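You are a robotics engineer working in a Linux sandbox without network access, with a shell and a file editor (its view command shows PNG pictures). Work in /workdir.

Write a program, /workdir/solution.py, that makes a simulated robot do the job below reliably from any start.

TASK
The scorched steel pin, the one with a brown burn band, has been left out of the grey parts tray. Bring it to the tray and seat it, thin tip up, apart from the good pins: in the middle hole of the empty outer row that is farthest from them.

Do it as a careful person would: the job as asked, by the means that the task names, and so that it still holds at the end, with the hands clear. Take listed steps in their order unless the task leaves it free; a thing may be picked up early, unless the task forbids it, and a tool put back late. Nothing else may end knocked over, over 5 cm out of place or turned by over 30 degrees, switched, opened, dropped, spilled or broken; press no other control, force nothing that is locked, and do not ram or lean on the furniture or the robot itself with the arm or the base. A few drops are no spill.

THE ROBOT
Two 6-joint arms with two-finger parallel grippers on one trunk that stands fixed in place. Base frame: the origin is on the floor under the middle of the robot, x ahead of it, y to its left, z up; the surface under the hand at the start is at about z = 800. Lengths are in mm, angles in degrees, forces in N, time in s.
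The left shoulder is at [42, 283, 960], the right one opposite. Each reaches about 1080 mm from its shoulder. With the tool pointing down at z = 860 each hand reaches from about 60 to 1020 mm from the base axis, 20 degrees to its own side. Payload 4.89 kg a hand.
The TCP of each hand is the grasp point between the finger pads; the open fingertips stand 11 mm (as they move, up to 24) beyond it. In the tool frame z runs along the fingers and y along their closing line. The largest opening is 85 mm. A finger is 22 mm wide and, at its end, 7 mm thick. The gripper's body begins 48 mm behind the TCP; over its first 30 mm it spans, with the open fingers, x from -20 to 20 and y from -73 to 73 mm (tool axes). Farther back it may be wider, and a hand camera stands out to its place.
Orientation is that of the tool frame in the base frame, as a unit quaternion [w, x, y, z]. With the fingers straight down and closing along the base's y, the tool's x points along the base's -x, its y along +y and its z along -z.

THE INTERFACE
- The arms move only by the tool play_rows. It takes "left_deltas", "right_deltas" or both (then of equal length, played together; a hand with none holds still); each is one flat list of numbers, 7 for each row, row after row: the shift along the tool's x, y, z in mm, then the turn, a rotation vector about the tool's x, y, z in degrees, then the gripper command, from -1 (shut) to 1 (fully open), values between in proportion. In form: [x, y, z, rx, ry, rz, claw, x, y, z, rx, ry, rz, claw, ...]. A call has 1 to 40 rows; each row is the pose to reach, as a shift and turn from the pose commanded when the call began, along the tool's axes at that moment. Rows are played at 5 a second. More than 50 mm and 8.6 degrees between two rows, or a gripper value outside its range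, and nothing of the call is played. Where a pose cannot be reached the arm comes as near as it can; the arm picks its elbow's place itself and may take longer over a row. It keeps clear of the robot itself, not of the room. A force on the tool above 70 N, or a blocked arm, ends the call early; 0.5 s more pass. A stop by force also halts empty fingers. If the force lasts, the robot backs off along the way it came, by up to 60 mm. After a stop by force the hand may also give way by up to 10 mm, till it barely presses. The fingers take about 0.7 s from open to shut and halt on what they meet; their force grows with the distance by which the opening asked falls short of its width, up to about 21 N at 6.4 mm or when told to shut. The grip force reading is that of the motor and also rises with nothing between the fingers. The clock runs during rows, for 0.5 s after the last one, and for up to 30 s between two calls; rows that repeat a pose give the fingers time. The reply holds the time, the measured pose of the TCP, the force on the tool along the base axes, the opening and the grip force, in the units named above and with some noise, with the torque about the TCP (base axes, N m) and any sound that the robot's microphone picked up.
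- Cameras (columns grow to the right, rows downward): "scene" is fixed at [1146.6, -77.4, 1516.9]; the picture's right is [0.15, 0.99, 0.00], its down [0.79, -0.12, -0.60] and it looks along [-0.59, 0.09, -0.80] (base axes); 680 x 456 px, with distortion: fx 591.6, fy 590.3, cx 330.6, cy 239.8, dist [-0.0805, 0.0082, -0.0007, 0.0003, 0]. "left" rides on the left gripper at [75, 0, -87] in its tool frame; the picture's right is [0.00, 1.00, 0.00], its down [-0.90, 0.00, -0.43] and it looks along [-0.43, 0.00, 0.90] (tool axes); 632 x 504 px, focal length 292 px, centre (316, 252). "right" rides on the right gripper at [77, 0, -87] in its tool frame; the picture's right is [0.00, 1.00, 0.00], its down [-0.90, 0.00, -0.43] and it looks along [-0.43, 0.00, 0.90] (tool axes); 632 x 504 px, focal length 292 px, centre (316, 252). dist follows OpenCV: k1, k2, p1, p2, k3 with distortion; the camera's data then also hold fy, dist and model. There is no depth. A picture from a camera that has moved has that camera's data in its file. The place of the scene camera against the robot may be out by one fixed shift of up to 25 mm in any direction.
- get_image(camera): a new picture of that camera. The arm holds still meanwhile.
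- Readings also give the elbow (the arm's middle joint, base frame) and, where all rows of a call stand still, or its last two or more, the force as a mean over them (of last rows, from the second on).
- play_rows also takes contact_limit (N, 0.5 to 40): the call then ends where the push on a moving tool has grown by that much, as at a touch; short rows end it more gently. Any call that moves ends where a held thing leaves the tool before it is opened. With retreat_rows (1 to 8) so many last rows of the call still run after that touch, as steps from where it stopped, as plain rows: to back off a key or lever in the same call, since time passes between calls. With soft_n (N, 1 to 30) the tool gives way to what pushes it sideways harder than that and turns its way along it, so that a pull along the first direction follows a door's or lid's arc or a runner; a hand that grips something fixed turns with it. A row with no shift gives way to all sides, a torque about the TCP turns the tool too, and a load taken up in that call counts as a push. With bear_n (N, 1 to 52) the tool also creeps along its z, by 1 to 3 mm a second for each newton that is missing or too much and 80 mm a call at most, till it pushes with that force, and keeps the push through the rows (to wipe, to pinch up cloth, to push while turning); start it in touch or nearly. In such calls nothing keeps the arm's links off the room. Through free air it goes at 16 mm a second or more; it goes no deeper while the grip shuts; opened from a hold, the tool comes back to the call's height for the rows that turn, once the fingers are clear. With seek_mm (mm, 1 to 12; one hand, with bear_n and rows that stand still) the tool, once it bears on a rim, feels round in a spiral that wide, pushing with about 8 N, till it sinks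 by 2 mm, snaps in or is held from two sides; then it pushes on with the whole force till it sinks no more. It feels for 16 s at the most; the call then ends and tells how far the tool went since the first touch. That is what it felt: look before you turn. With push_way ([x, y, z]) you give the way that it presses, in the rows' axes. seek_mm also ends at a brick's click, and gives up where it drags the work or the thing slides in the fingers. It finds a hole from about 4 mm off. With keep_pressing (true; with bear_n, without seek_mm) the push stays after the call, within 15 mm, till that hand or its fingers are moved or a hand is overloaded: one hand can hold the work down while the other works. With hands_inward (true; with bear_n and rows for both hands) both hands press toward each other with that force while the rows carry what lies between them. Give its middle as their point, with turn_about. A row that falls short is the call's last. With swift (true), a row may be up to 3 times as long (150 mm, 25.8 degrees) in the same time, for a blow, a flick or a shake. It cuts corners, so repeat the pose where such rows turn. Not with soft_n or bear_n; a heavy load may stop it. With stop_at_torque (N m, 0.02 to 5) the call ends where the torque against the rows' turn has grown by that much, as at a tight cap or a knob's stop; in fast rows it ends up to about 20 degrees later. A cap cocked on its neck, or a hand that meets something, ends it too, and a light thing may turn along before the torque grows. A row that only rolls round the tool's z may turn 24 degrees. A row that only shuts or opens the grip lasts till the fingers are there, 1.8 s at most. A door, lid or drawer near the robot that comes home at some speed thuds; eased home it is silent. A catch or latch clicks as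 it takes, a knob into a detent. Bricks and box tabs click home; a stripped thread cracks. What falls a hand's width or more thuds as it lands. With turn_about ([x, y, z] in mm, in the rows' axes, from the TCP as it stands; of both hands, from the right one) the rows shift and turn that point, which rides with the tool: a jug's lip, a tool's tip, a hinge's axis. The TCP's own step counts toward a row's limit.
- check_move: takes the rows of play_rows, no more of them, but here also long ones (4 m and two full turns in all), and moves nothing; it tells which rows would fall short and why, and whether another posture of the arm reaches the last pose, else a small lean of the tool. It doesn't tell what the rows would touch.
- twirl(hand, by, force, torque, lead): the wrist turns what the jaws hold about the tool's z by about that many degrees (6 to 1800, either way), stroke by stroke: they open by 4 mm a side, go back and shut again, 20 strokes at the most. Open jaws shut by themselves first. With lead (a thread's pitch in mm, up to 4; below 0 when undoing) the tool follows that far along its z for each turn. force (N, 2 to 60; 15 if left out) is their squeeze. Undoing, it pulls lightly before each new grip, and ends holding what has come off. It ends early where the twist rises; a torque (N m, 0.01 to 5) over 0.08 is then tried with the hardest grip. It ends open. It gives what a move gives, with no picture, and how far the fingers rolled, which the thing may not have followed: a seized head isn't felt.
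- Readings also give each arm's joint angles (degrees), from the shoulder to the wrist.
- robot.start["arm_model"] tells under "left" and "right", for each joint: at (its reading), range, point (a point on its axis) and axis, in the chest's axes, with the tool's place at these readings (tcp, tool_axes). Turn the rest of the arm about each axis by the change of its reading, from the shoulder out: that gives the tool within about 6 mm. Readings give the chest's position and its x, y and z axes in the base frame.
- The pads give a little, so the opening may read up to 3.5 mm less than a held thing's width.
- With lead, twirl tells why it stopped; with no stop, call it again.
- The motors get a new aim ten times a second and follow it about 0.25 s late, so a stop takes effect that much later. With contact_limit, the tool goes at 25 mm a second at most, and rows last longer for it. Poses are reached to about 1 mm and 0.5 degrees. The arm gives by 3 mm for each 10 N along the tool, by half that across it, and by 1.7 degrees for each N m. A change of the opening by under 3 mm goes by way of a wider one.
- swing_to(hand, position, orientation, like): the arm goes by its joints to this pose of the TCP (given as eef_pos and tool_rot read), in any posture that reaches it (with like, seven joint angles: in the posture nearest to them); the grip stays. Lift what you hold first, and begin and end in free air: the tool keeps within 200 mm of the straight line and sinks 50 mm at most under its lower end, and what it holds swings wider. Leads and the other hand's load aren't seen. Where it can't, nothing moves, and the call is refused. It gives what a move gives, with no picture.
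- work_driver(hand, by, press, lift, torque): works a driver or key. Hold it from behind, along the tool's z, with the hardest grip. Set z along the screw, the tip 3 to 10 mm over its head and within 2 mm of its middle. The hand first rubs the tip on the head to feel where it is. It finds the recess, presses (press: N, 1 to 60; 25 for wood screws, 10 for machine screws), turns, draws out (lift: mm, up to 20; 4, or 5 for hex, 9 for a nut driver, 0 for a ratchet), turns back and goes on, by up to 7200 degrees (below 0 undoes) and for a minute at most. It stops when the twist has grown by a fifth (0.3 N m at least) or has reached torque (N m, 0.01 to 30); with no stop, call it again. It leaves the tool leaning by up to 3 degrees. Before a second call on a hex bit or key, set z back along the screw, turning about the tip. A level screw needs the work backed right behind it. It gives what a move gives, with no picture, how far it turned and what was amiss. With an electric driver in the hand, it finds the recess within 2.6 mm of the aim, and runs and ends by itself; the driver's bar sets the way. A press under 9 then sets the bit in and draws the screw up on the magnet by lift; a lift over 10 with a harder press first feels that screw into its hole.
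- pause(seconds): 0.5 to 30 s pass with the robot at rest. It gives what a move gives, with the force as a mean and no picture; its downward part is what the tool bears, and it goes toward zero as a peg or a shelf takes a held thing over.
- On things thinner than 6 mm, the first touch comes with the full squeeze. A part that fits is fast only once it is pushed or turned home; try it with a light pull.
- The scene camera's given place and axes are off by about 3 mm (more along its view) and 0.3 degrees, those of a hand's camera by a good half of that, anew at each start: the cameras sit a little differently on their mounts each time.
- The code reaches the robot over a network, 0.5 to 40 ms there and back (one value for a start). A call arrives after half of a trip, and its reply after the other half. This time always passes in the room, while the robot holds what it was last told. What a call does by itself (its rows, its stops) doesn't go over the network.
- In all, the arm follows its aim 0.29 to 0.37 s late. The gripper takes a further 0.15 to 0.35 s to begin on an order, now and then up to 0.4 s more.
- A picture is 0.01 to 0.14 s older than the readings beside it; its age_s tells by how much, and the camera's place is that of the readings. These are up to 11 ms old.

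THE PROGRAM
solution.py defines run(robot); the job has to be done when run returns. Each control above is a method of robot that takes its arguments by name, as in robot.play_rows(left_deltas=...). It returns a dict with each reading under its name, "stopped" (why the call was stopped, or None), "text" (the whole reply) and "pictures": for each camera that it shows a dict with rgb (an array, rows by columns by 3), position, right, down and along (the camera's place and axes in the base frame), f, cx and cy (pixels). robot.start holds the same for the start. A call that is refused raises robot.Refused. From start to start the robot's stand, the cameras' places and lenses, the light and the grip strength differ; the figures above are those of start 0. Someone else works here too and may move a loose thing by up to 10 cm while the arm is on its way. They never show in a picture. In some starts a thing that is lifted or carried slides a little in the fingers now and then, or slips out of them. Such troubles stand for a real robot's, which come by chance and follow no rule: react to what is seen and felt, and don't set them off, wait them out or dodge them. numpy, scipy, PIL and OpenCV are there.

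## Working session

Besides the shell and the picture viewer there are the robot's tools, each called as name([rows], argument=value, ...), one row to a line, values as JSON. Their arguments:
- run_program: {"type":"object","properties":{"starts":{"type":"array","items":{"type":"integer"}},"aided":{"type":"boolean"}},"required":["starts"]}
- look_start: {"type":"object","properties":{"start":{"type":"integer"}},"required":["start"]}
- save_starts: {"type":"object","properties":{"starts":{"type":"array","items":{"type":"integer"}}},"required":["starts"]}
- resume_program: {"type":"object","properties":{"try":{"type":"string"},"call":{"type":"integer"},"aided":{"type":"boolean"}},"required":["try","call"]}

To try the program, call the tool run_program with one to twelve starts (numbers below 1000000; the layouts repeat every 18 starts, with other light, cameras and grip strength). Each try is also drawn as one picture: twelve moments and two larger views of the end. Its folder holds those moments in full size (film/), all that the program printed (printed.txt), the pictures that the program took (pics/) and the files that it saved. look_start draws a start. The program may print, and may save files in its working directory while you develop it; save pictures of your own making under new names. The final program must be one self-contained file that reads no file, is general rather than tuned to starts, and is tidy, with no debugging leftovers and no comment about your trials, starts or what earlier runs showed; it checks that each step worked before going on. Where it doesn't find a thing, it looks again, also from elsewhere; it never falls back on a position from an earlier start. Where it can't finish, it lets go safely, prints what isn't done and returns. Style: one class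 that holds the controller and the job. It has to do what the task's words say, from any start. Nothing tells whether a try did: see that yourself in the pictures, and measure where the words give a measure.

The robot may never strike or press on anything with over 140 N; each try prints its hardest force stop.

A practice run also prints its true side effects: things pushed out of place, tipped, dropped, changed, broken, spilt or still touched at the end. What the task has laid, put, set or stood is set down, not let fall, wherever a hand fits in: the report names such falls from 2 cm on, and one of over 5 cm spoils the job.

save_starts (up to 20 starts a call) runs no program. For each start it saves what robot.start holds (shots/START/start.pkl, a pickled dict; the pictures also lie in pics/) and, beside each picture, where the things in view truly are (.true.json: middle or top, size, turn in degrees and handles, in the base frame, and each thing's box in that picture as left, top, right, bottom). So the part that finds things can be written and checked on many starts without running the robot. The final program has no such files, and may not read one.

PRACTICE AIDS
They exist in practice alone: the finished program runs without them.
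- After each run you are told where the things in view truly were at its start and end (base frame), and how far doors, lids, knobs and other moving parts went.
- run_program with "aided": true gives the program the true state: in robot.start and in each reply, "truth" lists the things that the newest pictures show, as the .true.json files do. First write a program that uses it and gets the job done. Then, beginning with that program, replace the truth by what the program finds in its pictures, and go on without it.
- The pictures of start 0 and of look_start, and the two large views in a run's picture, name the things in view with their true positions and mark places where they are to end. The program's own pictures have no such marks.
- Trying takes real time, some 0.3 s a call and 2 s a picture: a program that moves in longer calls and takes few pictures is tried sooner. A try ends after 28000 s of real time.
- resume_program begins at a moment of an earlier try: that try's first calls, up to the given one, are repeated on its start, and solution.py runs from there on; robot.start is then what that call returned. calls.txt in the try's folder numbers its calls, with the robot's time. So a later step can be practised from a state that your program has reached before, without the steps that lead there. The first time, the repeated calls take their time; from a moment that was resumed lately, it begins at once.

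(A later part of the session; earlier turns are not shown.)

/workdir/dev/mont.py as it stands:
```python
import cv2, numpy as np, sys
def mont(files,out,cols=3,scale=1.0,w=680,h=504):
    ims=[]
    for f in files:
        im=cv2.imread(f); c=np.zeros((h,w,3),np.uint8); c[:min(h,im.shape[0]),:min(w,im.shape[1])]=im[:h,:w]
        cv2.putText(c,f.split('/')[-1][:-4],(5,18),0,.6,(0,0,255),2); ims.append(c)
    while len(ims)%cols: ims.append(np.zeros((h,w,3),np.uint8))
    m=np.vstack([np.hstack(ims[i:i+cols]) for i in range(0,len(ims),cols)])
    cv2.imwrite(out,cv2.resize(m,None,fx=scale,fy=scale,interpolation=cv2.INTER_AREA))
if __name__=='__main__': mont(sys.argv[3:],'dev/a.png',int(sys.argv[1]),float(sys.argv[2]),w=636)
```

```bash
cd /workdir && cut -c1-200 runs/007_start3/log.txt; cat runs/007_start3/printed.txt
```

```text
1.9 play -> False n=1 rows=6 {} at [525.8, 194.1, 1114.8] F[1.0, -0.3, 0.1] w85.4 q7 10.8  [0.0s]
6.5 play -> False n=2 rows=19 {} at [860.4, -91.0, 989.5] F[-0.2, -0.8, -0.1] w85.4 q7 9.2  [0.0s]
6.5 look -> view () {} n=3 w=85.4 shifts=  [0.1s]
6.5 spot_tray -> {origin=[876.9,-128.7,838.3] yaw=0.92 first_filled_row=6}  [0.4s]
6.5 find_tray -> None {origin=[876.9,-128.7,838.3] yaw=0.92 first_filled_row=6} rack None [0.5s]
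6.5 spot_pin -> {foot=[828.1,146.3,806.0] axis=[-1.0,-0.0,0.0] match=0.7953491 standing=False}  [0.2s]
10.4 play -> False n=4 rows=12 {} at [818.3, 148.7, 919.0] F[-0.2, 0.1, -0.5] w85.4 q7 10.4  [0.0s]
10.4 look -> view () {} n=5 w=85.4 shifts=  [0.1s]
10.4 spot_pin -> {foot=[831.4,147.4,806.0] axis=[-1.0,0.01,0.0] match=0.78726363 standing=False}  [0.4s]
10.4 choose_grip -> {rank=0 place=[789.6,147.7,827.3] width=12.00 opening=32.00 along=36.50 for_seating=True}  [0.0s]
13.8 play -> False n=6 rows=11 {} at [788.0, 147.4, 861.8] F[-0.4, 0.4, -0.4] w31.9 q7 10.6  [0.0s]
13.8 look -> view () {'fingers_as_marks': True} n=7 w=31.9 shifts=['[-4.0,1.2]']  [0.0s]
13.8 spot_pin -> None  [0.2s]
15.8 play -> False n=8 rows=5 {} at [787.9, 147.4, 861.7] F[-0.4, 0.2, -0.5] w31.9 q7 10.6  [0.0s]
17.7 play -> False n=9 rows=6 {} at [786.6, 146.7, 911.4] F[-0.5, 0.1, 0.0] w31.9 q7 10.7  [0.0s]
20.4 play -> False n=10 rows=10 {} at [816.6, 148.2, 939.3] F[0.5, -0.7, 0.7] w85.4 q7 10.6  [0.0s]
20.4 look -> view () {} n=11 w=85.4 shifts=  [0.1s]
20.4 spot_pin -> {foot=[748.8,159.9,806.0] axis=[-1.0,0.05,0.0] match=0.68490183 standing=False}  [0.6s]
23.0 play -> False n=12 rows=6 {} at [740.2, 163.5, 918.4] F[-0.1, -0.2, 0.5] w85.4 q7 10.0  [0.0s]
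23.0 look -> view () {} n=13 w=85.4 shifts=  [0.1s]
23.0 spot_pin -> {foot=[747.6,162.9,806.0] axis=[-1.0,0.01,0.0] match=0.8206951 standing=False}  [0.6s]
23.0 choose_grip -> {rank=0 place=[705.8,163.2,827.3] width=12.00 opening=32.00 along=36.50 for_seating=True}  [0.0s]
26.7 play -> False n=14 rows=11 {} at [705.4, 162.2, 862.0] F[-0.4, -0.3, -0.4] w31.8 q7 10.9  [0.0s]
26.7 look -> view () {'fingers_as_marks': True} n=15 w=31.8 shifts=['[-4.0,1.2]', '[-4.4,1.2]']  [0.1s]
26.7 spot_pin -> {foot=[746.7,162.6,805.9] axis=[-1.0,0.0,0.0] match=0.79638344 standing=False}  [0.4s]
26.7 choose_grip -> {rank=0 place=[704.9,162.6,827.3] width=12.00 opening=32.00 along=36.50 for_seating=True}  [0.0s]
28.5 play -> False n=16 rows=3 {} at [705.6, 162.3, 849.7] F[0.8, 0.4, 0.2] w31.8 q7 11.4  [0.0s]
30.4 play -> False n=17 rows=6 {'contact_limit': 4} at [704.6, 162.4, 832.1] F[-0.3, 0.4, -0.3] w31.8 q7 11.4  [0.0s]
32.7 play -> True n=18 rows=18 {'contact_limit': 3} at [704.8, 163.2, 825.6] F[0.8, 0.8, 0.0] w31.8 q7 11.4 stopped in row 9 (left hand): the force on the tool changed by as much [0.0s]
33.8 play -> False n=19 rows=2 {} at [704.5, 163.0, 827.8] F[0.1, -0.5, -0.6] w31.8 q7 11.4  [0.0s]
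33.8 look -> view () {'fingers_as_marks': True} n=20 w=31.8 shifts=['[-4.4,1.2]', '[-3.6,1.5]']  [0.1s]
33.8 close_in -> {foot=[746.3,162.8,805.9] axis=[-1.0,-0.0,0.0] match=0.7454443 standing=False}  [0.1s]
36.2 play -> False n=21 rows=5 {} at [704.5, 163.0, 827.8] F[-0.4, 0.7, -0.1] w12.0 q7 11.4  [0.0s]
38.1 play !! the pin slipped out of the fingers
40.2 play -> False n=23 rows=5 {} at [705.2, 162.4, 851.4] F[-1.4, 0.5, -0.1] w22.0 q7 11.4  [0.0s]
42.1 play -> False n=24 rows=6 {} at [704.4, 162.3, 901.4] F[0.5, 0.3, -0.2] w22.0 q7 11.5  [0.0s]
44.9 play -> False n=25 rows=10 {} at [732.0, 164.0, 932.1] F[0.3, 0.5, -0.9] w85.6 q7 10.2  [0.0s]
44.9 look -> view () {} n=26 w=85.6 shifts=  [0.1s]
44.9 spot_pin -> {foot=[748.8,163.5,806.0] axis=[-1.0,0.0,0.0] match=0.83288914 standing=False}  [0.4s]
44.9 choose_grip -> {rank=0 place=[707.0,163.5,827.3] width=12.00 opening=32.00 along=36.50 for_seating=True}  [0.0s]
48.3 play -> False n=27 rows=11 {} at [707.0, 160.6, 862.5] F[0.6, -0.2, 0.2] w31.7 q7 11.6  [0.0s]
48.3 look -> view () {'fingers_as_marks': True} n=28 w=31.7 shifts=['[-3.6,1.5]', '[-4.0,1.8]']  [0.1s]
48.3 spot_pin -> {foot=[748.0,162.8,805.9] axis=[-1.0,0.0,0.0] match=0.8065313 standing=False}  [0.4s]
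48.3 choose_grip -> {rank=0 place=[706.2,163.0,827.3] width=12.00 opening=32.00 along=36.50 for_seating=True}  [0.0s]
50.1 play -> False n=29 rows=3 {} at [706.0, 163.4, 849.2] F[0.9, 0.2, -0.1] w31.7 q7 10.8  [0.0s]
52.0 play -> False n=30 rows=6 {'contact_limit': 4} at [706.9, 164.0, 832.6] F[-0.4, 0.7, -0.8] w31.7 q7 10.8  [0.0s]
54.5 play -> True n=31 rows=19 {'contact_limit': 3} at [706.6, 163.2, 825.6] F[-0.1, -0.5, 0.4] w31.7 q7 10.8 stopped in row 10 (left hand): the force on the tool changed by as muc [0.0s]
55.6 play -> False n=32 rows=2 {} at [705.6, 163.5, 827.6] F[0.2, -0.7, 0.2] w31.7 q7 10.8  [0.0s]
55.6 look -> view () {'fingers_as_marks': True} n=33 w=31.7 shifts=['[-4.0,1.8]', '[-4.6,1.0]']  [0.1s]
56.8 play -> False n=34 rows=2 {} at [705.3, 162.4, 827.9] F[-0.3, 0.4, -0.3] w31.7 q7 10.9  [0.0s]
57.9 play -> False n=35 rows=2 {} at [705.5, 162.6, 826.7] F[-0.3, 0.9, 1.1] w31.7 q7 10.9  [0.0s]
57.9 close_in -> {foot=[747.0,162.7,805.9] axis=[-1.0,0.0,0.0] match=0.74141055 standing=False}  [0.1s]
60.0 play -> False n=36 rows=5 {} at [705.5, 162.5, 826.7] F[0.3, 0.1, -0.4] w12.2 q7 10.8  [0.0s]
61.7 play -> False n=37 rows=5 {} at [705.6, 163.5, 851.8] F[0.2, 0.4, 0.0] w12.2 q7 10.8  [0.0s]
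68.0 play -> False n=38 rows=27 {} at [754.1, 74.2, 866.6] F[0.4, -0.2, -0.3] w12.2 q7 158.4  [0.0s]
68.0 look -> view () {} n=39 w=12.2 shifts=  [0.1s]
68.0 fit_held_pin -> {foot=[768.7,58.5,822.2] axis=[-0.01,0.03,1.0] match=0.826973}  [0.6s]
68.0 measure_held_pin -> None {foot=[-27.7,0.6,40.8] axis=[0.85,-0.0,-0.53] width=12.20} foot-goal [-108.2,187.3,-16.1] [0.6s]
72.0 play -> False n=40 rows=13 {} at [805.0, -111.5, 896.9] F[0.4, -0.8, 0.0] w12.2 q7 151.2  [0.0s]
72.0 look -> view () {} n=41 w=12.2 shifts=  [0.1s]
72.0 fit_held_pin -> {foot=[813.7,-130.3,851.4] axis=[0.01,0.0,1.0] match=0.78420424}  [0.6s]
72.0 measure_held_pin -> None {foot=[-27.7,0.6,41.2] axis=[0.85,-0.01,-0.53] width=12.20} foot-goal [-63.3,-1.3,13.3] [0.6s]
72.0 update_tray -> True {origin=[874.2,-127.4,837.4] yaw=0.85 first_filled_row=6} rack {middle=[756.6,267.0,0.0] yaw=4.97 half=[40.5,58.4] top=825.00} [0.3s]
75.0 play -> False n=42 rows=6 {} at [865.3, -108.3, 895.9] F[0.2, 0.1, 0.8] w12.2 q7 149.3  [0.0s]
76.1 play -> False n=43 rows=2 {} at [865.2, -109.4, 890.2] F[-0.1, -0.7, -0.4] w11.6 q7 148.9  [0.0s]
77.2 play -> False n=44 rows=2 {} at [865.7, -108.3, 890.3] F[0.1, 0.0, -0.2] w11.6 q7 149.3  [0.0s]
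78.3 play -> False n=45 rows=2 {} at [866.1, -109.4, 890.2] F[0.1, -0.7, 0.1] w11.6 q7 149.3  [0.0s]
78.3 look -> view () {} n=46 w=11.6 shifts=  [0.1s]
78.3 fit_held_pin -> {foot=[874.5,-128.0,843.3] axis=[0.01,-0.01,1.0] match=0.86327803}  [0.6s]
78.3 measure_held_pin -> None {foot=[-28.5,0.7,41.6] axis=[0.86,-0.01,-0.52] width=12.20} foot-goal [0.5,-0.7,6.7] [0.6s]
78.3 update_tray -> True {origin=[874.4,-127.2,837.0] yaw=0.79 first_filled_row=6} rack {middle=[756.6,267.0,0.0] yaw=4.97 half=[40.5,58.4] top=825.00} [0.4s]
80.5 play -> False n=47 rows=2 {} at [865.5, -108.2, 889.9] F[0.7, 0.7, -1.1] w11.6 q7 149.2  [0.0s]
80.5 look -> view () {} n=48 w=11.6 shifts=  [0.1s]
80.5 fit_held_pin -> {foot=[874.0,-126.8,842.4] axis=[0.01,-0.02,1.0] match=0.86431503}  [0.5s]
80.5 measure_held_pin -> None {foot=[-29.1,0.7,41.9] axis=[0.86,-0.01,-0.51] width=12.20} foot-goal [-0.3,0.4,6.2] [0.5s]
80.5 update_tray -> True {origin=[874.4,-127.1,836.9] yaw=0.77 first_filled_row=6} rack {middle=[756.6,267.0,0.0] yaw=4.97 half=[40.5,58.4] top=825.00} [0.4s]
80.5 line_up -> None {foot=[-29.1,0.7,41.9] axis=[0.86,-0.01,-0.51] width=12.20} foot-goal [-0.4,0.3,6.3] [2.1s]
87.0 play -> False n=49 rows=24 {'contact_limit': 6} at [865.9, -107.7, 866.7] F[-1.3, 0.6, 4.3] w11.6 q7 149.4  [0.0s]
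87.0 insert -> None {foot=[-29.1,0.7,41.9] axis=[0.86,-0.01,-0.51] width=12.20} foot-goal [0.1,0.5,-16.8] [2.2s]
89.5 play -> False n=50 rows=5 {} at [865.9, -107.6, 866.8] F[0.4, -0.3, -0.1] w31.8 q7 149.4  [0.0s]
91.4 play -> False n=51 rows=6 {} at [851.5, -82.0, 884.8] F[-0.3, -0.4, 0.4] w31.8 q7 147.8  [0.0s]
92.8 play -> False n=52 rows=3 {} at [847.7, -73.3, 907.2] F[-0.2, 0.0, 0.6] w31.8 q7 148.9  [0.0s]
92.8 look -> view () {} n=53 w=31.8 shifts=  [0.1s]
92.8 update_tray -> True {origin=[874.0,-127.3,837.3] yaw=0.77 first_filled_row=6} rack {middle=[756.6,267.0,0.0] yaw=4.97 half=[40.5,58.4] top=825.00} [0.4s]
92.8 is_seated -> True  [0.6s]
95.2 play -> False n=54 rows=6 {} at [751.8, -71.9, 998.5] F[-0.6, -0.9, -0.2] w31.8 q7 150.6  [0.0s]
Setback: the pin is no longer where it was seen
Setback: the pin slipped out of the fingers
The scorched pin is seated, tip up, in the middle of the outer row.
```

View /workdir/runs/007_start3/film.png

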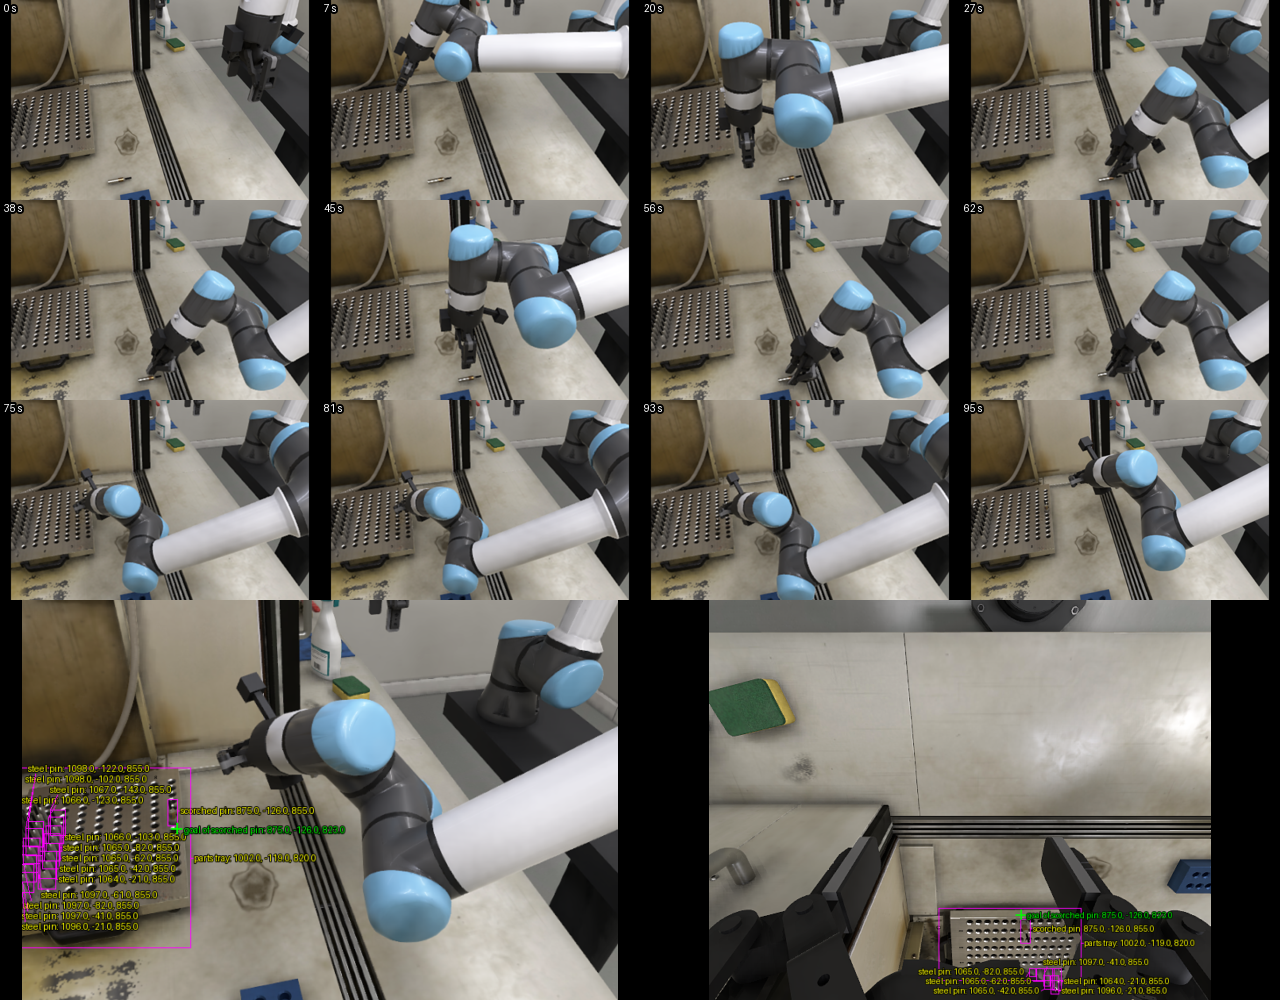

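run_program(starts=[101,102,103,104,105,106,107,108,109,110,111,112])

```text
start 101: the program ran to its end; ended at 67 s after 38 calls; force stops 0; side effects: none; picture: runs/008_start101/film.png
truly, at the start (base frame, mm): scorched pin middle [848.0, 150.0, 806.0], turned -90.0 degrees; tray front row centre hole top [925.0, -126.0, 823.0], turned -89.0 degrees; pin rack middle [815.0, 270.0, 812.0], turned -90.0 degrees
truly, at the end (base frame, mm): scorched pin middle [925.0, -126.0, 855.0], turned 26.0 degrees; tray front row centre hole top [925.0, -126.0, 823.0], turned -89.0 degrees; parts tray middle [1052.0, -119.0, 820.0], turned -89.0 degrees; pin rack middle [815.0, 270.0, 812.0], turned -90.0 degrees; steel pin middle [1115.0, -62.0, 855.0], turned 78.0 degrees; steel pin middle [1115.0, -82.0, 855.0], turned 115.0 degrees; steel pin middle [1115.0, -42.0, 855.0], turned 41.0 degrees; steel pin middle [1116.0, -103.0, 855.0], turned 152.0 degrees; steel pin middle [1114.0, -21.0, 855.0], turned 4.0 degrees; steel pin middle [1116.0, -123.0, 855.0], turned -171.0 degrees; steel pin middle [1117.0, -143.0, 855.0], turned -134.0 degrees; steel pin middle [1147.0, -61.0, 855.0], turned 68.0 degrees; steel pin middle [1147.0, -82.0, 855.0], turned 105.0 degrees; steel pin middle [1148.0, -102.0, 855.0], turned 142.0 degrees; steel pin middle [1148.0, -122.0, 855.0], turned 179.0 degrees; steel pin middle [1148.0, -143.0, 855.0], turned -144.0 degrees
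The scorched pin is seated, tip up, in the middle of the outer row.

start 102: the program ran to its end; ended at 58 s after 31 calls; force stops 0; side effects: none; picture: runs/008_start102/film.png
truly, at the start (base frame, mm): scorched pin middle [798.0, 150.0, 806.0], turned -90.0 degrees; tray front row centre hole top [875.0, -126.0, 823.0], turned -89.0 degrees; pin rack middle [765.0, 270.0, 812.0], turned -90.0 degrees
truly, at the end (base frame, mm): scorched pin middle [875.0, -126.0, 855.0], turned 27.0 degrees; tray front row centre hole top [875.0, -126.0, 823.0], turned -89.0 degrees; parts tray middle [1002.0, -119.0, 820.0], turned -89.0 degrees; steel pin middle [1065.0, -62.0, 855.0], turned 78.0 degrees; steel pin middle [1065.0, -82.0, 855.0], turned 115.0 degrees; steel pin middle [1065.0, -42.0, 855.0], turned 41.0 degrees; steel pin middle [1066.0, -103.0, 855.0], turned 152.0 degrees; steel pin middle [1064.0, -21.0, 855.0], turned 4.0 degrees; steel pin middle [1066.0, -123.0, 855.0], turned -171.0 degrees; steel pin middle [1067.0, -143.0, 855.0], turned -134.0 degrees; steel pin middle [1097.0, -61.0, 855.0], turned 68.0 degrees; steel pin middle [1097.0, -82.0, 855.0], turned 105.0 degrees; steel pin middle [1097.0, -41.0, 855.0], turned 31.0 degrees; steel pin middle [1098.0, -102.0, 855.0], turned 142.0 degrees; steel pin middle [1096.0, -21.0, 855.0], turned -6.0 degrees; steel pin middle [1098.0, -122.0, 855.0], turned 179.0 degrees
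The scorched pin is seated, tip up, in the middle of the outer row.

start 103: the program ran to its end; ended at 59 s after 32 calls; force stops 0; side effects: none; picture: runs/008_start103/film.png
truly, at the start (base frame, mm): scorched pin middle [848.0, 100.0, 806.0], turned -90.0 degrees; tray front row centre hole top [925.0, -176.0, 823.0], turned -89.0 degrees; pin rack middle [815.0, 220.0, 812.0], turned -90.0 degrees
truly, at the end (base frame, mm): scorched pin middle [926.0, -177.0, 855.0], turned 25.0 degrees; tray front row centre hole top [925.0, -176.0, 823.0], turned -89.0 degrees; parts tray middle [1052.0, -169.0, 820.0], turned -89.0 degrees; pin rack middle [815.0, 220.0, 812.0], turned -90.0 degrees; steel pin middle [1115.0, -112.0, 855.0], turned 78.0 degrees; steel pin middle [1115.0, -132.0, 855.0], turned 115.0 degrees; steel pin middle [1115.0, -92.0, 855.0], turned 41.0 degrees; steel pin middle [1116.0, -153.0, 855.0], turned 152.0 degrees; steel pin middle [1114.0, -71.0, 855.0], turned 4.0 degrees; steel pin middle [1116.0, -173.0, 855.0], turned -171.0 degrees; steel pin middle [1116.0, -193.0, 855.0], turned -134.0 degrees; steel pin middle [1147.0, -111.0, 855.0], turned 68.0 degrees; steel pin middle [1147.0, -132.0, 855.0], turned 105.0 degrees; steel pin middle [1147.0, -91.0, 855.0], turned 31.0 degrees; steel pin middle [1148.0, -152.0, 855.0], turned 142.0 degrees; steel pin middle [1146.0, -71.0, 855.0], turned -6.0 degrees
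The scorched pin is seated, tip up, in the middle of the outer row.

start 104: the program ran to its end; ended at 73 s after 41 calls; force stops 0; side effects: none; picture: runs/008_start104/film.png
truly, at the start (base frame, mm): scorched pin middle [848.0, 150.0, 806.0], turned -90.0 degrees; tray front row centre hole top [925.0, -126.0, 823.0], turned -89.0 degrees; pin rack middle [815.0, 270.0, 812.0], turned -90.0 degrees
truly, at the end (base frame, mm): scorched pin middle [926.0, -127.0, 855.0], turned -111.0 degrees; tray front row centre hole top [925.0, -126.0, 823.0], turned -89.0 degrees; parts tray middle [1052.0, -119.0, 820.0], turned -89.0 degrees; steel pin middle [1115.0, -62.0, 855.0], turned 78.0 degrees; pin rack middle [815.0, 270.0, 812.0], turned -90.0 degrees; steel pin middle [1115.0, -82.0, 855.0], turned 115.0 degrees; steel pin middle [1115.0, -42.0, 855.0], turned 41.0 degrees; steel pin middle [1116.0, -103.0, 855.0], turned 152.0 degrees; steel pin middle [1114.0, -21.0, 855.0], turned 4.0 degrees; steel pin middle [1116.0, -123.0, 855.0], turned -171.0 degrees; steel pin middle [1117.0, -143.0, 855.0], turned -134.0 degrees; sponge middle [470.0, -590.0, 816.0]; steel pin middle [1147.0, -61.0, 855.0], turned 68.0 degrees; steel pin middle [1147.0, -82.0, 855.0], turned 105.0 degrees; steel pin middle [1148.0, -102.0, 855.0], turned 142.0 degrees; steel pin middle [1148.0, -122.0, 855.0], turned 179.0 degrees
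Setback: the pin is no longer where it was seen
The scorched pin is seated, tip up, in the middle of the outer row.

start 105: the program ran to its end; ended at 60 s after 35 calls; force stops 0; side effects: none; picture: runs/008_start105/film.png
truly, at the start (base frame, mm): scorched pin middle [848.0, 150.0, 806.0], turned -90.0 degrees; tray front row centre hole top [925.0, -126.0, 823.0], turned -89.0 degrees; pin rack middle [815.0, 270.0, 812.0], turned -90.0 degrees
truly, at the end (base frame, mm): scorched pin middle [926.0, -125.0, 855.0], turned 26.0 degrees; tray front row centre hole top [925.0, -126.0, 823.0], turned -89.0 degrees; parts tray middle [1052.0, -119.0, 820.0], turned -89.0 degrees; pin rack middle [815.0, 270.0, 812.0], turned -90.0 degrees; steel pin middle [1115.0, -62.0, 855.0], turned 78.0 degrees; steel pin middle [1115.0, -82.0, 855.0], turned 115.0 degrees; steel pin middle [1115.0, -42.0, 855.0], turned 41.0 degrees; steel pin middle [1116.0, -103.0, 855.0], turned 152.0 degrees; steel pin middle [1114.0, -21.0, 855.0], turned 4.0 degrees; steel pin middle [1116.0, -123.0, 855.0], turned -171.0 degrees; steel pin middle [1117.0, -143.0, 855.0], turned -134.0 degrees; steel pin middle [1147.0, -61.0, 855.0], turned 68.0 degrees; steel pin middle [1147.0, -82.0, 855.0], turned 105.0 degrees; steel pin middle [1148.0, -102.0, 855.0], turned 142.0 degrees; steel pin middle [1148.0, -122.0, 855.0], turned 179.0 degrees; steel pin middle [1148.0, -143.0, 855.0], turned -144.0 degrees
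The scorched pin is seated, tip up, in the middle of the outer row.

start 106: the program ran to its end; ended at 86 s after 52 calls; force stops 0; side effects: none; picture: runs/008_start106/film.png
truly, at the start (base frame, mm): scorched pin middle [848.0, 150.0, 806.0], turned -90.0 degrees; tray front row centre hole top [925.0, -126.0, 823.0], turned -89.0 degrees; sponge middle [470.0, -590.0, 816.0]; pin rack middle [815.0, 270.0, 812.0], turned -90.0 degrees
truly, at the end (base frame, mm): scorched pin middle [926.0, -125.0, 855.0], turned 113.0 degrees; tray front row centre hole top [925.0, -126.0, 823.0], turned -89.0 degrees; parts tray middle [1052.0, -119.0, 820.0], turned -89.0 degrees; steel pin middle [1115.0, -62.0, 855.0], turned 78.0 degrees; steel pin middle [1115.0, -82.0, 855.0], turned 115.0 degrees; steel pin middle [1115.0, -42.0, 855.0], turned 41.0 degrees; steel pin middle [1116.0, -103.0, 855.0], turned 152.0 degrees; pin rack middle [816.0, 272.0, 812.0], turned -91.0 degrees; steel pin middle [1114.0, -21.0, 855.0], turned 4.0 degrees; steel pin middle [1116.0, -123.0, 855.0], turned -171.0 degrees; steel pin middle [1117.0, -143.0, 855.0], turned -134.0 degrees; sponge middle [470.0, -590.0, 816.0]; steel pin middle [1147.0, -61.0, 855.0], turned 68.0 degrees; steel pin middle [1147.0, -82.0, 855.0], turned 105.0 degrees; steel pin middle [1148.0, -102.0, 855.0], turned 142.0 degrees; steel pin middle [1148.0, -122.0, 855.0], turned 179.0 degrees
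Setback: the fingers met something on their way to the pin
Setback: the pin doesn't show between the fingers
The scorched pin is seated, tip up, in the middle of the outer row.

start 107: the program ran to its end; ended at 57 s after 31 calls; force stops 0; side effects: none; picture: runs/008_start107/film.png
truly, at the start (base frame, mm): scorched pin middle [847.0, 150.0, 806.0], turned -90.0 degrees; tray front row centre hole top [925.0, -126.0, 823.0], turned -89.0 degrees; pin rack middle [815.0, 270.0, 812.0], turned -90.0 degrees
truly, at the end (base frame, mm): scorched pin middle [925.0, -126.0, 855.0], turned 24.0 degrees; tray front row centre hole top [925.0, -126.0, 823.0], turned -89.0 degrees; parts tray middle [1053.0, -118.0, 820.0], turned -89.0 degrees; pin rack middle [815.0, 270.0, 812.0], turned -90.0 degrees; steel pin middle [1115.0, -62.0, 855.0], turned 78.0 degrees; steel pin middle [1115.0, -82.0, 855.0], turned 115.0 degrees; steel pin middle [1115.0, -41.0, 855.0], turned 41.0 degrees; steel pin middle [1116.0, -102.0, 855.0], turned 152.0 degrees; steel pin middle [1114.0, -21.0, 855.0], turned 4.0 degrees; steel pin middle [1116.0, -123.0, 855.0], turned -171.0 degrees; steel pin middle [1117.0, -143.0, 855.0], turned -134.0 degrees; steel pin middle [1147.0, -61.0, 855.0], turned 68.0 degrees; steel pin middle [1147.0, -81.0, 855.0], turned 105.0 degrees; steel pin middle [1148.0, -102.0, 855.0], turned 142.0 degrees; steel pin middle [1148.0, -122.0, 855.0], turned 179.0 degrees; steel pin middle [1148.0, -142.0, 855.0], turned -144.0 degrees
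The scorched pin is seated, tip up, in the middle of the outer row.

start 108: the program ran to its end; ended at 60 s after 33 calls; force stops 0; side effects: none; picture: runs/008_start108/film.png
truly, at the start (base frame, mm): scorched pin middle [798.0, 150.0, 806.0], turned -90.0 degrees; tray front row centre hole top [875.0, -126.0, 823.0], turned -89.0 degrees; pin rack middle [765.0, 270.0, 812.0], turned -90.0 degrees
truly, at the end (base frame, mm): scorched pin middle [876.0, -126.0, 855.0], turned 27.0 degrees; tray front row centre hole top [875.0, -126.0, 823.0], turned -89.0 degrees; parts tray middle [1002.0, -119.0, 820.0], turned -89.0 degrees; steel pin middle [1065.0, -62.0, 855.0], turned 78.0 degrees; steel pin middle [1065.0, -82.0, 855.0], turned 115.0 degrees; steel pin middle [1065.0, -42.0, 855.0], turned 41.0 degrees; steel pin middle [1066.0, -103.0, 855.0], turned 152.0 degrees; steel pin middle [1064.0, -21.0, 855.0], turned 4.0 degrees; steel pin middle [1066.0, -123.0, 855.0], turned -171.0 degrees; steel pin middle [1067.0, -143.0, 855.0], turned -134.0 degrees; steel pin middle [1097.0, -61.0, 855.0], turned 68.0 degrees; steel pin middle [1097.0, -82.0, 855.0], turned 105.0 degrees; steel pin middle [1097.0, -41.0, 855.0], turned 31.0 degrees; steel pin middle [1098.0, -102.0, 855.0], turned 142.0 degrees; steel pin middle [1096.0, -21.0, 855.0], turned -6.0 degrees; steel pin middle [1098.0, -122.0, 855.0], turned 179.0 degrees
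The scorched pin is seated, tip up, in the middle of the outer row.

start 109: the program ran to its end; ended at 60 s after 34 calls; force stops 0; side effects: none; picture: runs/008_start109/film.png
truly, at the start (base frame, mm): scorched pin middle [848.0, 100.0, 806.0], turned -90.0 degrees; tray front row centre hole top [925.0, -176.0, 823.0], turned -89.0 degrees; trigger lock middle [1021.0, -398.0, 1209.0], turned to -0.0 degrees (shut 0.0, open 30.0); wash gun trigger middle [1015.0, -398.0, 1241.0], turned to -0.0 degrees (shut 0.0, open 14.0); wash gun middle [1024.0, -399.0, 1263.0], turned -91.0 degrees; pin rack middle [815.0, 220.0, 812.0], turned -90.0 degrees
truly, at the end (base frame, mm): scorched pin middle [925.0, -175.0, 855.0], turned 27.0 degrees; tray front row centre hole top [925.0, -176.0, 823.0], turned -89.0 degrees; parts tray middle [1052.0, -169.0, 820.0], turned -89.0 degrees; steel pin middle [1115.0, -112.0, 855.0], turned 78.0 degrees; steel pin middle [1115.0, -132.0, 855.0], turned 115.0 degrees; steel pin middle [1115.0, -92.0, 855.0], turned 41.0 degrees; steel pin middle [1116.0, -153.0, 855.0], turned 152.0 degrees; pin rack middle [815.0, 220.0, 812.0], turned -90.0 degrees; steel pin middle [1114.0, -71.0, 855.0], turned 4.0 degrees; steel pin middle [1116.0, -173.0, 855.0], turned -171.0 degrees; steel pin middle [1116.0, -193.0, 855.0], turned -134.0 degrees; spray bottle trigger middle [487.0, -746.0, 1025.0], turned to -0.0 degrees (shut 0.0, open 20.0); steel pin middle [1147.0, -111.0, 855.0], turned 68.0 degrees; steel pin middle [1147.0, -132.0, 855.0], turned 105.0 degrees; steel pin middle [1147.0, -91.0, 855.0], turned 31.0 degrees; steel pin middle [1148.0, -152.0, 855.0], turned 142.0 degrees
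truly, parts that move: trigger lock turns from 0 (shut) to 30 (open) degrees: -0 at the start, -0 to -0 on the way, -0 at the end; wash gun trigger turns from 0 (shut) to 14 (open) degrees: -0 at the start, -0 to -0 on the way, -0 at the end; spray bottle trigger turns from 0 (shut) to 20 (open) degrees: -0 at the start, -0 to -0 on the way, -0 at the end
The scorched pin is seated, tip up, in the middle of the outer row.

start 110: the program ran to its end; ended at 68 s after 38 calls; force stops 0; side effects: none; picture: runs/008_start110/film.png
truly, at the start (base frame, mm): scorched pin middle [848.0, 150.0, 806.0], turned -90.0 degrees; tray front row centre hole top [925.0, -126.0, 823.0], turned -89.0 degrees; pin rack middle [815.0, 270.0, 812.0], turned -90.0 degrees
truly, at the end (base frame, mm): scorched pin middle [925.0, -126.0, 855.0], turned -31.0 degrees; tray front row centre hole top [925.0, -126.0, 823.0], turned -89.0 degrees; parts tray middle [1052.0, -119.0, 820.0], turned -89.0 degrees; pin rack middle [815.0, 270.0, 812.0], turned -90.0 degrees; steel pin middle [1115.0, -62.0, 855.0], turned 78.0 degrees; steel pin middle [1115.0, -82.0, 855.0], turned 115.0 degrees; steel pin middle [1115.0, -42.0, 855.0], turned 41.0 degrees; steel pin middle [1116.0, -103.0, 855.0], turned 152.0 degrees; steel pin middle [1114.0, -21.0, 855.0], turned 4.0 degrees; steel pin middle [1116.0, -123.0, 855.0], turned -171.0 degrees; steel pin middle [1117.0, -143.0, 855.0], turned -134.0 degrees; steel pin middle [1147.0, -61.0, 855.0], turned 68.0 degrees; steel pin middle [1147.0, -82.0, 855.0], turned 105.0 degrees; steel pin middle [1147.0, -41.0, 855.0], turned 31.0 degrees; steel pin middle [1148.0, -102.0, 855.0], turned 142.0 degrees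; steel pin middle [1146.0, -21.0, 855.0], turned -6.0 degrees
Setback: the pin is no longer where it was seen
The scorched pin is seated, tip up, in the middle of the outer row.

start 111: the program ran to its end; ended at 15 s after 25 calls; force stops 0; side effects: none; picture: runs/008_start111/film.png
truly, at the start (base frame, mm): scorched pin middle [798.0, 150.0, 806.0], turned -90.0 degrees; tray front row centre hole top [875.0, -126.0, 823.0], turned -89.0 degrees; pin rack middle [765.0, 270.0, 812.0], turned -90.0 degrees
truly, at the end (base frame, mm): scorched pin middle [798.0, 150.0, 806.0], turned -90.0 degrees; tray front row centre hole top [875.0, -126.0, 823.0], turned -89.0 degrees; pin rack middle [765.0, 270.0, 812.0], turned -90.0 degrees
Setback: there is no free way for the arm
Setback: 1.0023529411764707 is not a number from -1 to 1
Setback: there is no free way for the arm
Setback: 1.0023529411764707 is not a number from -1 to 1
Setback: there is no free way for the arm
Setback: 1.0023529411764707 is not a number from -1 to 1
Setback: there is no free way for the arm
Setback: 1.0023529411764707 is not a number from -1 to 1
Setback: there is no free way for the arm
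Setback: 1.0023529411764707 is not a number from -1 to 1
Setback: there is no free way for the arm
Setback: 1.0023529411764707 is not a number from -1 to 1
Setback: there is no free way for the arm
Setback: 1.0023529411764707 is not a number from -1 to 1
Setback: there is no free way for the arm
Setback: 1.0023529411764707 is not a number from -1 to 1
Setback: there is no free way for the arm
Setback: 1.0023529411764707 is not a number from -1 to 1
Setback: there is no free way for the arm
Setback: 1.0023529411764707 is not a number from -1 to 1
Setback: there is no free way for the arm
Setback: 1.0023529411764707 is not a number from -1 to 1
Setback: there is no free way for the arm
Setback: 1.0023529411764707 is not a number from -1 to 1
The hand didn't withdraw fully: 1.0023529411764707 is not a number from -1 to 1
Not done: the scorched pin is not seated in the tray.

start 112: the program ran to its end; ended at 87 s after 48 calls; force stops 0; side effects: none; picture: runs/008_start112/film.png
truly, at the start (base frame, mm): scorched pin middle [848.0, 100.0, 806.0], turned -90.0 degrees; tray front row centre hole top [925.0, -176.0, 823.0], turned -89.0 degrees; pin rack middle [815.0, 220.0, 812.0], turned -90.0 degrees
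truly, at the end (base frame, mm): scorched pin middle [925.0, -176.0, 855.0], turned 2.0 degrees; tray front row centre hole top [925.0, -176.0, 823.0], turned -89.0 degrees; parts tray middle [1052.0, -169.0, 820.0], turned -89.0 degrees; pin rack middle [815.0, 220.0, 812.0], turned -90.0 degrees; steel pin middle [1115.0, -112.0, 855.0], turned 78.0 degrees; steel pin middle [1115.0, -132.0, 855.0], turned 115.0 degrees; steel pin middle [1115.0, -92.0, 855.0], turned 41.0 degrees; steel pin middle [1116.0, -153.0, 855.0], turned 152.0 degrees; steel pin middle [1114.0, -71.0, 855.0], turned 4.0 degrees; steel pin middle [1116.0, -173.0, 855.0], turned -171.0 degrees; steel pin middle [1116.0, -193.0, 855.0], turned -134.0 degrees; steel pin middle [1147.0, -111.0, 855.0], turned 68.0 degrees; steel pin middle [1147.0, -132.0, 855.0], turned 105.0 degrees; steel pin middle [1148.0, -152.0, 855.0], turned 142.0 degrees; steel pin middle [1148.0, -172.0, 855.0], turned 179.0 degrees; steel pin middle [1148.0, -193.0, 855.0], turned -144.0 degrees
Setback: the pin slipped out of the fingers
The scorched pin is seated, tip up, in the middle of the outer row.
```

```bash
cd /workdir && cut -c1-200 runs/008_start111/log.txt | head -20; head -30 runs/008_start111/calls.txt | cut -c1-200; echo; cut -c1-220 runs/008_start106/log.txt | head -60
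```

```text
1.5 play -> False n=1 rows=4 {} at [676.0, 375.2, 1077.3] F[-0.1, -0.2, -1.0] w85.1 q7 -8.4  [0.0s]
1.5 find_tray !! there is no free way for the arm
1.5 play !! 1.0023529411764707 is not a number from -1 to 1
2.8 play -> False n=3 rows=2 {} at [676.0, 375.4, 1077.4] F[-0.3, 0.1, 0.3] w85.1 q7 -8.4  [0.0s]
2.8 find_tray !! there is no free way for the arm
2.8 play !! 1.0023529411764707 is not a number from -1 to 1
4.0 play -> False n=5 rows=2 {} at [676.0, 375.3, 1077.4] F[0.5, 0.0, -0.1] w85.1 q7 -8.4  [0.0s]
4.0 find_tray !! there is no free way for the arm
4.0 play !! 1.0023529411764707 is not a number from -1 to 1
5.2 play -> False n=7 rows=2 {} at [676.0, 375.4, 1077.4] F[0.1, 0.3, -0.1] w85.1 q7 -8.4  [0.0s]
5.2 find_tray !! there is no free way for the arm
5.2 play !! 1.0023529411764707 is not a number from -1 to 1
6.5 play -> False n=9 rows=2 {} at [676.0, 375.3, 1077.4] F[-0.3, 0.1, 0.1] w85.1 q7 -8.4  [0.0s]
6.5 find_tray !! there is no free way for the arm
6.5 play !! 1.0023529411764707 is not a number from -1 to 1
7.7 play -> False n=11 rows=2 {} at [676.0, 375.4, 1077.4] F[0.0, 0.1, 0.0] w85.1 q7 -8.4  [0.0s]
7.7 find_tray !! there is no free way for the arm
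7.7 play !! 1.0023529411764707 is not a number from -1 to 1
9.0 play -> False n=13 rows=2 {} at [676.0, 375.3, 1077.4] F[-0.1, 1.2, 0.7] w85.1 q7 -8.4  [0.0s]
9.0 find_tray !! there is no free way for the arm
1 1.5 s play_rows
2 2.8 s play_rows
3 4.0 s play_rows
4 5.2 s play_rows
5 6.5 s play_rows
6 7.7 s play_rows
7 9.0 s play_rows
8 10.1 s play_rows
9 11.3 s play_rows
10 12.6 s play_rows
11 13.8 s play_rows
12 15.0 s play_rows

1.2 play -> False n=1 rows=3 {} at [514.6, 222.5, 1099.9] F[0.1, -0.3, -0.8] w85.4 q7 7.8  [0.0s]
5.9 play -> False n=2 rows=20 {} at [859.4, -90.3, 990.5] F[-0.5, 0.6, -0.1] w85.4 q7 9.6  [0.0s]
5.9 look -> view () {} n=3 w=85.4 shifts=  [0.1s]
5.9 spot_tray -> {origin=[925.3,-125.6,837.5] yaw=0.94 first_filled_row=6}  [0.4s]
5.9 find_tray -> None {origin=[925.3,-125.6,837.5] yaw=0.94 first_filled_row=6} rack None [0.5s]
5.9 spot_pin -> {foot=[875.4,150.7,806.0] axis=[-1.0,-0.0,0.0] match=0.7646032 standing=False}  [0.3s]
9.8 play -> False n=4 rows=12 {} at [867.4, 150.0, 917.4] F[0.1, 0.4, -0.7] w85.4 q7 9.4  [0.0s]
9.8 look -> view () {} n=5 w=85.4 shifts=  [0.1s]
9.8 spot_pin -> {foot=[879.5,153.2,806.0] axis=[-1.0,-0.05,0.0] match=0.820101 standing=False}  [0.4s]
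9.8 choose_grip -> {rank=0 place=[837.7,151.2,827.3] width=12.00 opening=32.00 along=36.50 for_seating=True}  [0.0s]
13.1 play -> False n=6 rows=11 {} at [836.9, 151.5, 862.3] F[-0.9, 0.2, 0.7] w31.9 q7 12.9  [0.0s]
13.1 look -> view () {'fingers_as_marks': True} n=7 w=31.9 shifts=['[0.4,-1.8]']  [0.0s]
13.1 spot_pin -> {foot=[824.6,184.8,806.0] axis=[-0.99,-0.14,0.0] match=0.85517335 standing=False}  [0.2s]
13.1 choose_grip -> {rank=0 place=[783.2,178.9,827.3] width=12.00 opening=32.00 along=36.50 for_seating=True}  [0.0s]
15.1 play -> False n=8 rows=5 {} at [782.6, 178.9, 862.4] F[-0.6, -0.5, 0.5] w31.9 q7 16.8  [0.0s]
15.1 look -> view () {'fingers_as_marks': True} n=9 w=31.9 shifts=['[0.4,-1.8]']  [0.1s]
15.1 spot_pin -> {foot=[824.1,184.8,806.0] axis=[-0.99,-0.14,0.0] match=0.83988374 standing=False}  [0.4s]
15.1 choose_grip -> {rank=1 place=[782.7,179.1,827.3] width=12.00 opening=22.00 along=36.50 for_seating=True}  [0.0s]
16.8 play -> False n=10 rows=3 {} at [783.6, 178.7, 848.9] F[-0.7, 0.1, -0.3] w31.9 q7 16.8  [0.0s]
17.8 play -> False n=11 rows=2 {} at [782.6, 179.0, 849.2] F[0.0, -1.2, -0.5] w31.9 q7 16.8  [0.0s]
19.4 play -> True n=12 rows=6 {'contact_limit': 4} at [782.6, 179.8, 838.7] F[-1.0, 0.9, 0.4] w31.9 q7 16.7 stopped in row 5 (left hand): the force on the tool changed by as much [0.0s]
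19.4 close_in !! the fingers met something on their way to the pin
21.0 play -> False n=13 rows=5 {} at [782.6, 179.7, 838.9] F[0.4, 1.3, 0.5] w31.9 q7 16.7  [0.0s]
22.8 play -> False n=14 rows=6 {} at [783.1, 179.6, 888.3] F[-0.3, -0.4, -0.6] w31.9 q7 16.7  [0.0s]
25.5 play -> False n=15 rows=10 {} at [808.9, 180.0, 938.1] F[0.5, -0.1, 0.5] w85.0 q7 8.3  [0.0s]
25.5 look -> view () {} n=16 w=85.0 shifts=  [0.1s]
25.5 spot_pin -> {foot=[825.0,185.1,806.0] axis=[-0.99,-0.14,-0.0] match=0.8522184 standing=False}  [0.5s]
25.5 choose_grip -> {rank=0 place=[783.6,179.4,827.3] width=12.00 opening=32.00 along=36.50 for_seating=True}  [0.0s]
29.0 play -> False n=17 rows=11 {} at [783.6, 179.7, 862.2] F[0.6, -0.2, -0.1] w31.8 q7 16.3  [0.0s]
29.0 look -> view () {'fingers_as_marks': True} n=18 w=31.8 shifts=['[0.4,-1.8]']  [0.1s]
29.0 spot_pin -> {foot=[823.7,185.0,806.0] axis=[-0.99,-0.14,0.0] match=0.846296 standing=False}  [0.4s]
29.0 choose_grip -> {rank=0 place=[782.3,179.2,827.3] width=12.00 opening=32.00 along=36.50 for_seating=True}  [0.0s]
30.7 play -> False n=19 rows=3 {} at [782.2, 179.0, 849.9] F[-0.2, -0.4, -0.1] w31.8 q7 16.9  [0.0s]
32.5 play -> False n=20 rows=6 {'contact_limit': 4} at [781.9, 178.4, 832.5] F[-0.6, -1.5, 1.9] w31.6 q7 16.9  [0.0s]
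33.6 play -> True n=21 rows=19 {'contact_limit': 3} at [781.9, 179.1, 831.9] F[-0.5, 0.1, 0.0] w32.1 q7 16.9 stopped in row 3 (left hand): the force on the tool changed by as much [0.0s]
34.6 play -> False n=22 rows=2 {} at [782.6, 178.8, 834.3] F[0.1, 0.4, -0.8] w32.1 q7 16.9  [0.0s]
34.6 look -> view () {'fingers_as_marks': True} n=23 w=32.1 shifts=['[0.4,-1.8]', '[0.1,-1.5]']  [0.1s]
34.6 close_in !! the pin doesn't show between the fingers
36.4 play -> False n=24 rows=5 {} at [782.6, 178.8, 834.2] F[0.3, -0.3, -0.7] w32.1 q7 16.9  [0.0s]
38.2 play -> False n=25 rows=6 {} at [782.7, 179.1, 884.3] F[-0.5, -0.5, -0.7] w32.1 q7 16.9  [0.0s]
41.0 play -> False n=26 rows=11 {} at [808.8, 180.4, 937.5] F[0.3, 0.6, -0.5] w85.3 q7 8.2  [0.0s]
41.0 look -> view () {} n=27 w=85.3 shifts=  [0.1s]
41.0 spot_pin -> {foot=[824.8,185.0,806.0] axis=[-0.99,-0.14,0.0] match=0.85604763 standing=False}  [0.5s]
41.0 choose_grip -> {rank=0 place=[783.4,179.3,827.3] width=12.00 opening=32.00 along=36.50 for_seating=True}  [0.0s]
44.5 play -> False n=28 rows=11 {} at [784.2, 179.5, 861.9] F[-0.1, 0.5, 0.1] w31.8 q7 16.8  [0.0s]
44.5 look -> view () {'fingers_as_marks': True} n=29 w=31.8 shifts=['[0.1,-1.5]', '[-2.4,-0.8]']  [0.1s]
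44.5 spot_pin -> {foot=[823.7,185.0,805.9] axis=[-0.99,-0.14,0.0] match=0.83948857 standing=False}  [0.4s]
44.5 choose_grip -> {rank=0 place=[782.3,179.3,827.3] width=12.00 opening=32.00 along=36.50 for_seating=True}  [0.0s]
46.2 play -> False n=30 rows=3 {} at [781.8, 178.8, 849.9] F[0.4, 0.2, -0.3] w31.8 q7 16.8  [0.0s]
48.0 play -> False n=31 rows=6 {'contact_limit': 4} at [782.8, 179.4, 832.3] F[0.8, -0.5, 0.3] w31.8 q7 16.7  [0.0s]
50.6 play -> True n=32 rows=19 {'contact_limit': 3} at [782.4, 179.2, 826.0] F[-0.1, 0.6, 0.3] w31.8 q7 16.7 stopped in row 10 (left hand): the force on the tool changed by as muc [0.0s]
51.6 play -> False n=33 rows=2 {} at [782.2, 179.3, 828.0] F[-0.4, 0.2, -0.8] w31.8 q7 16.7  [0.0s]
51.6 look -> view () {'fingers_as_marks': True} n=34 w=31.8 shifts=['[-2.4,-0.8]', '[0.1,-2.2]']  [0.1s]
52.7 play -> False n=35 rows=2 {} at [781.3, 179.4, 827.8] F[0.4, -0.1, 0.6] w31.8 q7 16.7  [0.0s]
52.7 close_in -> {foot=[822.2,184.7,806.3] axis=[-0.99,-0.13,0.0] match=0.7675879 standing=False}  [0.1s]
54.9 play -> False n=36 rows=5 {} at [781.3, 179.3, 827.9] F[-0.5, 0.9, 0.5] w12.0 q7 16.8  [0.0s]
56.5 play -> False n=37 rows=5 {} at [781.0, 179.2, 851.5] F[-0.4, 0.2, -0.8] w12.0 q7 16.8  [0.0s]
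62.5 play -> False n=38 rows=26 {} at [802.4, 78.0, 867.4] F[-0.6, -0.7, -0.3] w12.0 q7 157.8  [0.0s]
62.5 look -> view () {} n=39 w=12.0 shifts=  [0.1s]
62.5 fit_held_pin -> {foot=[818.0,63.2,823.5] axis=[-0.01,0.01,1.0] match=0.8401844}  [0.5s]
```

View /workdir/runs/008_start111/film.png

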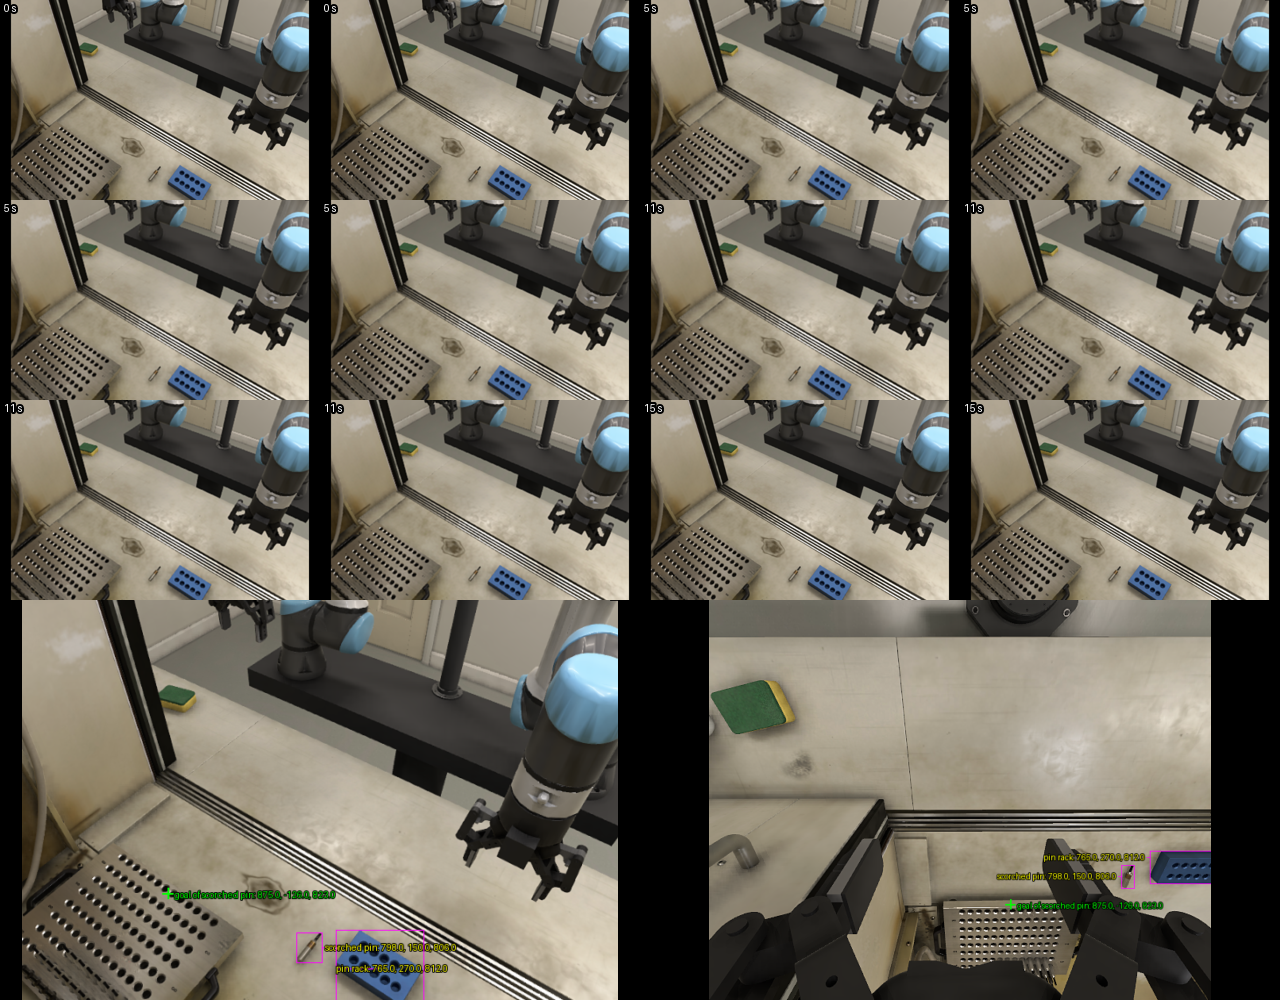

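```bash
cd /workdir && ls runs/008_start106/pics | head -40; grep -o "rack {.*}" runs/008_start1*/log.txt | sort | uniq | cut -c1-160; python3 dev/mont.py 3 0.8 $(ls runs/008_start106/pics/*left.png | head -9)
```

```text
000_left.json
000_left.png
000_right.json
000_right.png
000_scene.json
000_scene.png
004_left.json
004_left.png
006_left.json
006_left.png
009_left.json
009_left.png
011_left.json
011_left.png
020_left.json
020_left.png
022_left.json
022_left.png
028_left.json
028_left.png
033_left.json
033_left.png
036_left.json
036_left.png
042_left.json
042_left.png
049_left.json
049_left.png
051_left.json
051_left.png
055_left.json
055_left.png
057_left.json
057_left.png
064_left.json
064_left.png
runs/008_start101/log.txt:rack {middle=[813.7,286.1,0.0] yaw=39.81 half=[57.5,34.5] top=825.00}
runs/008_start102/log.txt:rack {middle=[763.5,276.5,0.0] yaw=90.00 half=[55.5,37.5] top=825.00}
runs/008_start103/log.txt:rack {middle=[813.0,230.0,0.0] yaw=90.00 half=[48.0,36.0] top=825.00}
runs/008_start104/log.txt:rack {middle=[819.0,266.0,0.0] yaw=0.00 half=[39.0,63.0] top=825.00}
runs/008_start105/log.txt:rack {middle=[814.5,278.0,0.0] yaw=90.00 half=[51.0,37.5] top=825.00}
runs/008_start106/log.txt:rack {middle=[811.5,263.0,0.0] yaw=90.00 half=[54.0,40.5] top=825.00}
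runs/008_start107/log.txt:rack {middle=[813.6,265.8,0.0] yaw=88.15 half=[64.0,37.9] top=825.00}
runs/008_start108/log.txt:rack {middle=[763.5,282.5,0.0] yaw=90.00 half=[49.5,37.5] top=825.00}
runs/008_start109/log.txt:rack {middle=[814.5,231.5,0.0] yaw=90.00 half=[49.5,37.5] top=825.00}
runs/008_start110/log.txt:rack {middle=[808.8,276.6,0.0] yaw=11.31 half=[32.7,55.4] top=825.00}
runs/008_start112/log.txt:rack {middle=[814.5,227.0,0.0] yaw=90.00 half=[54.0,37.5] top=825.00}
```

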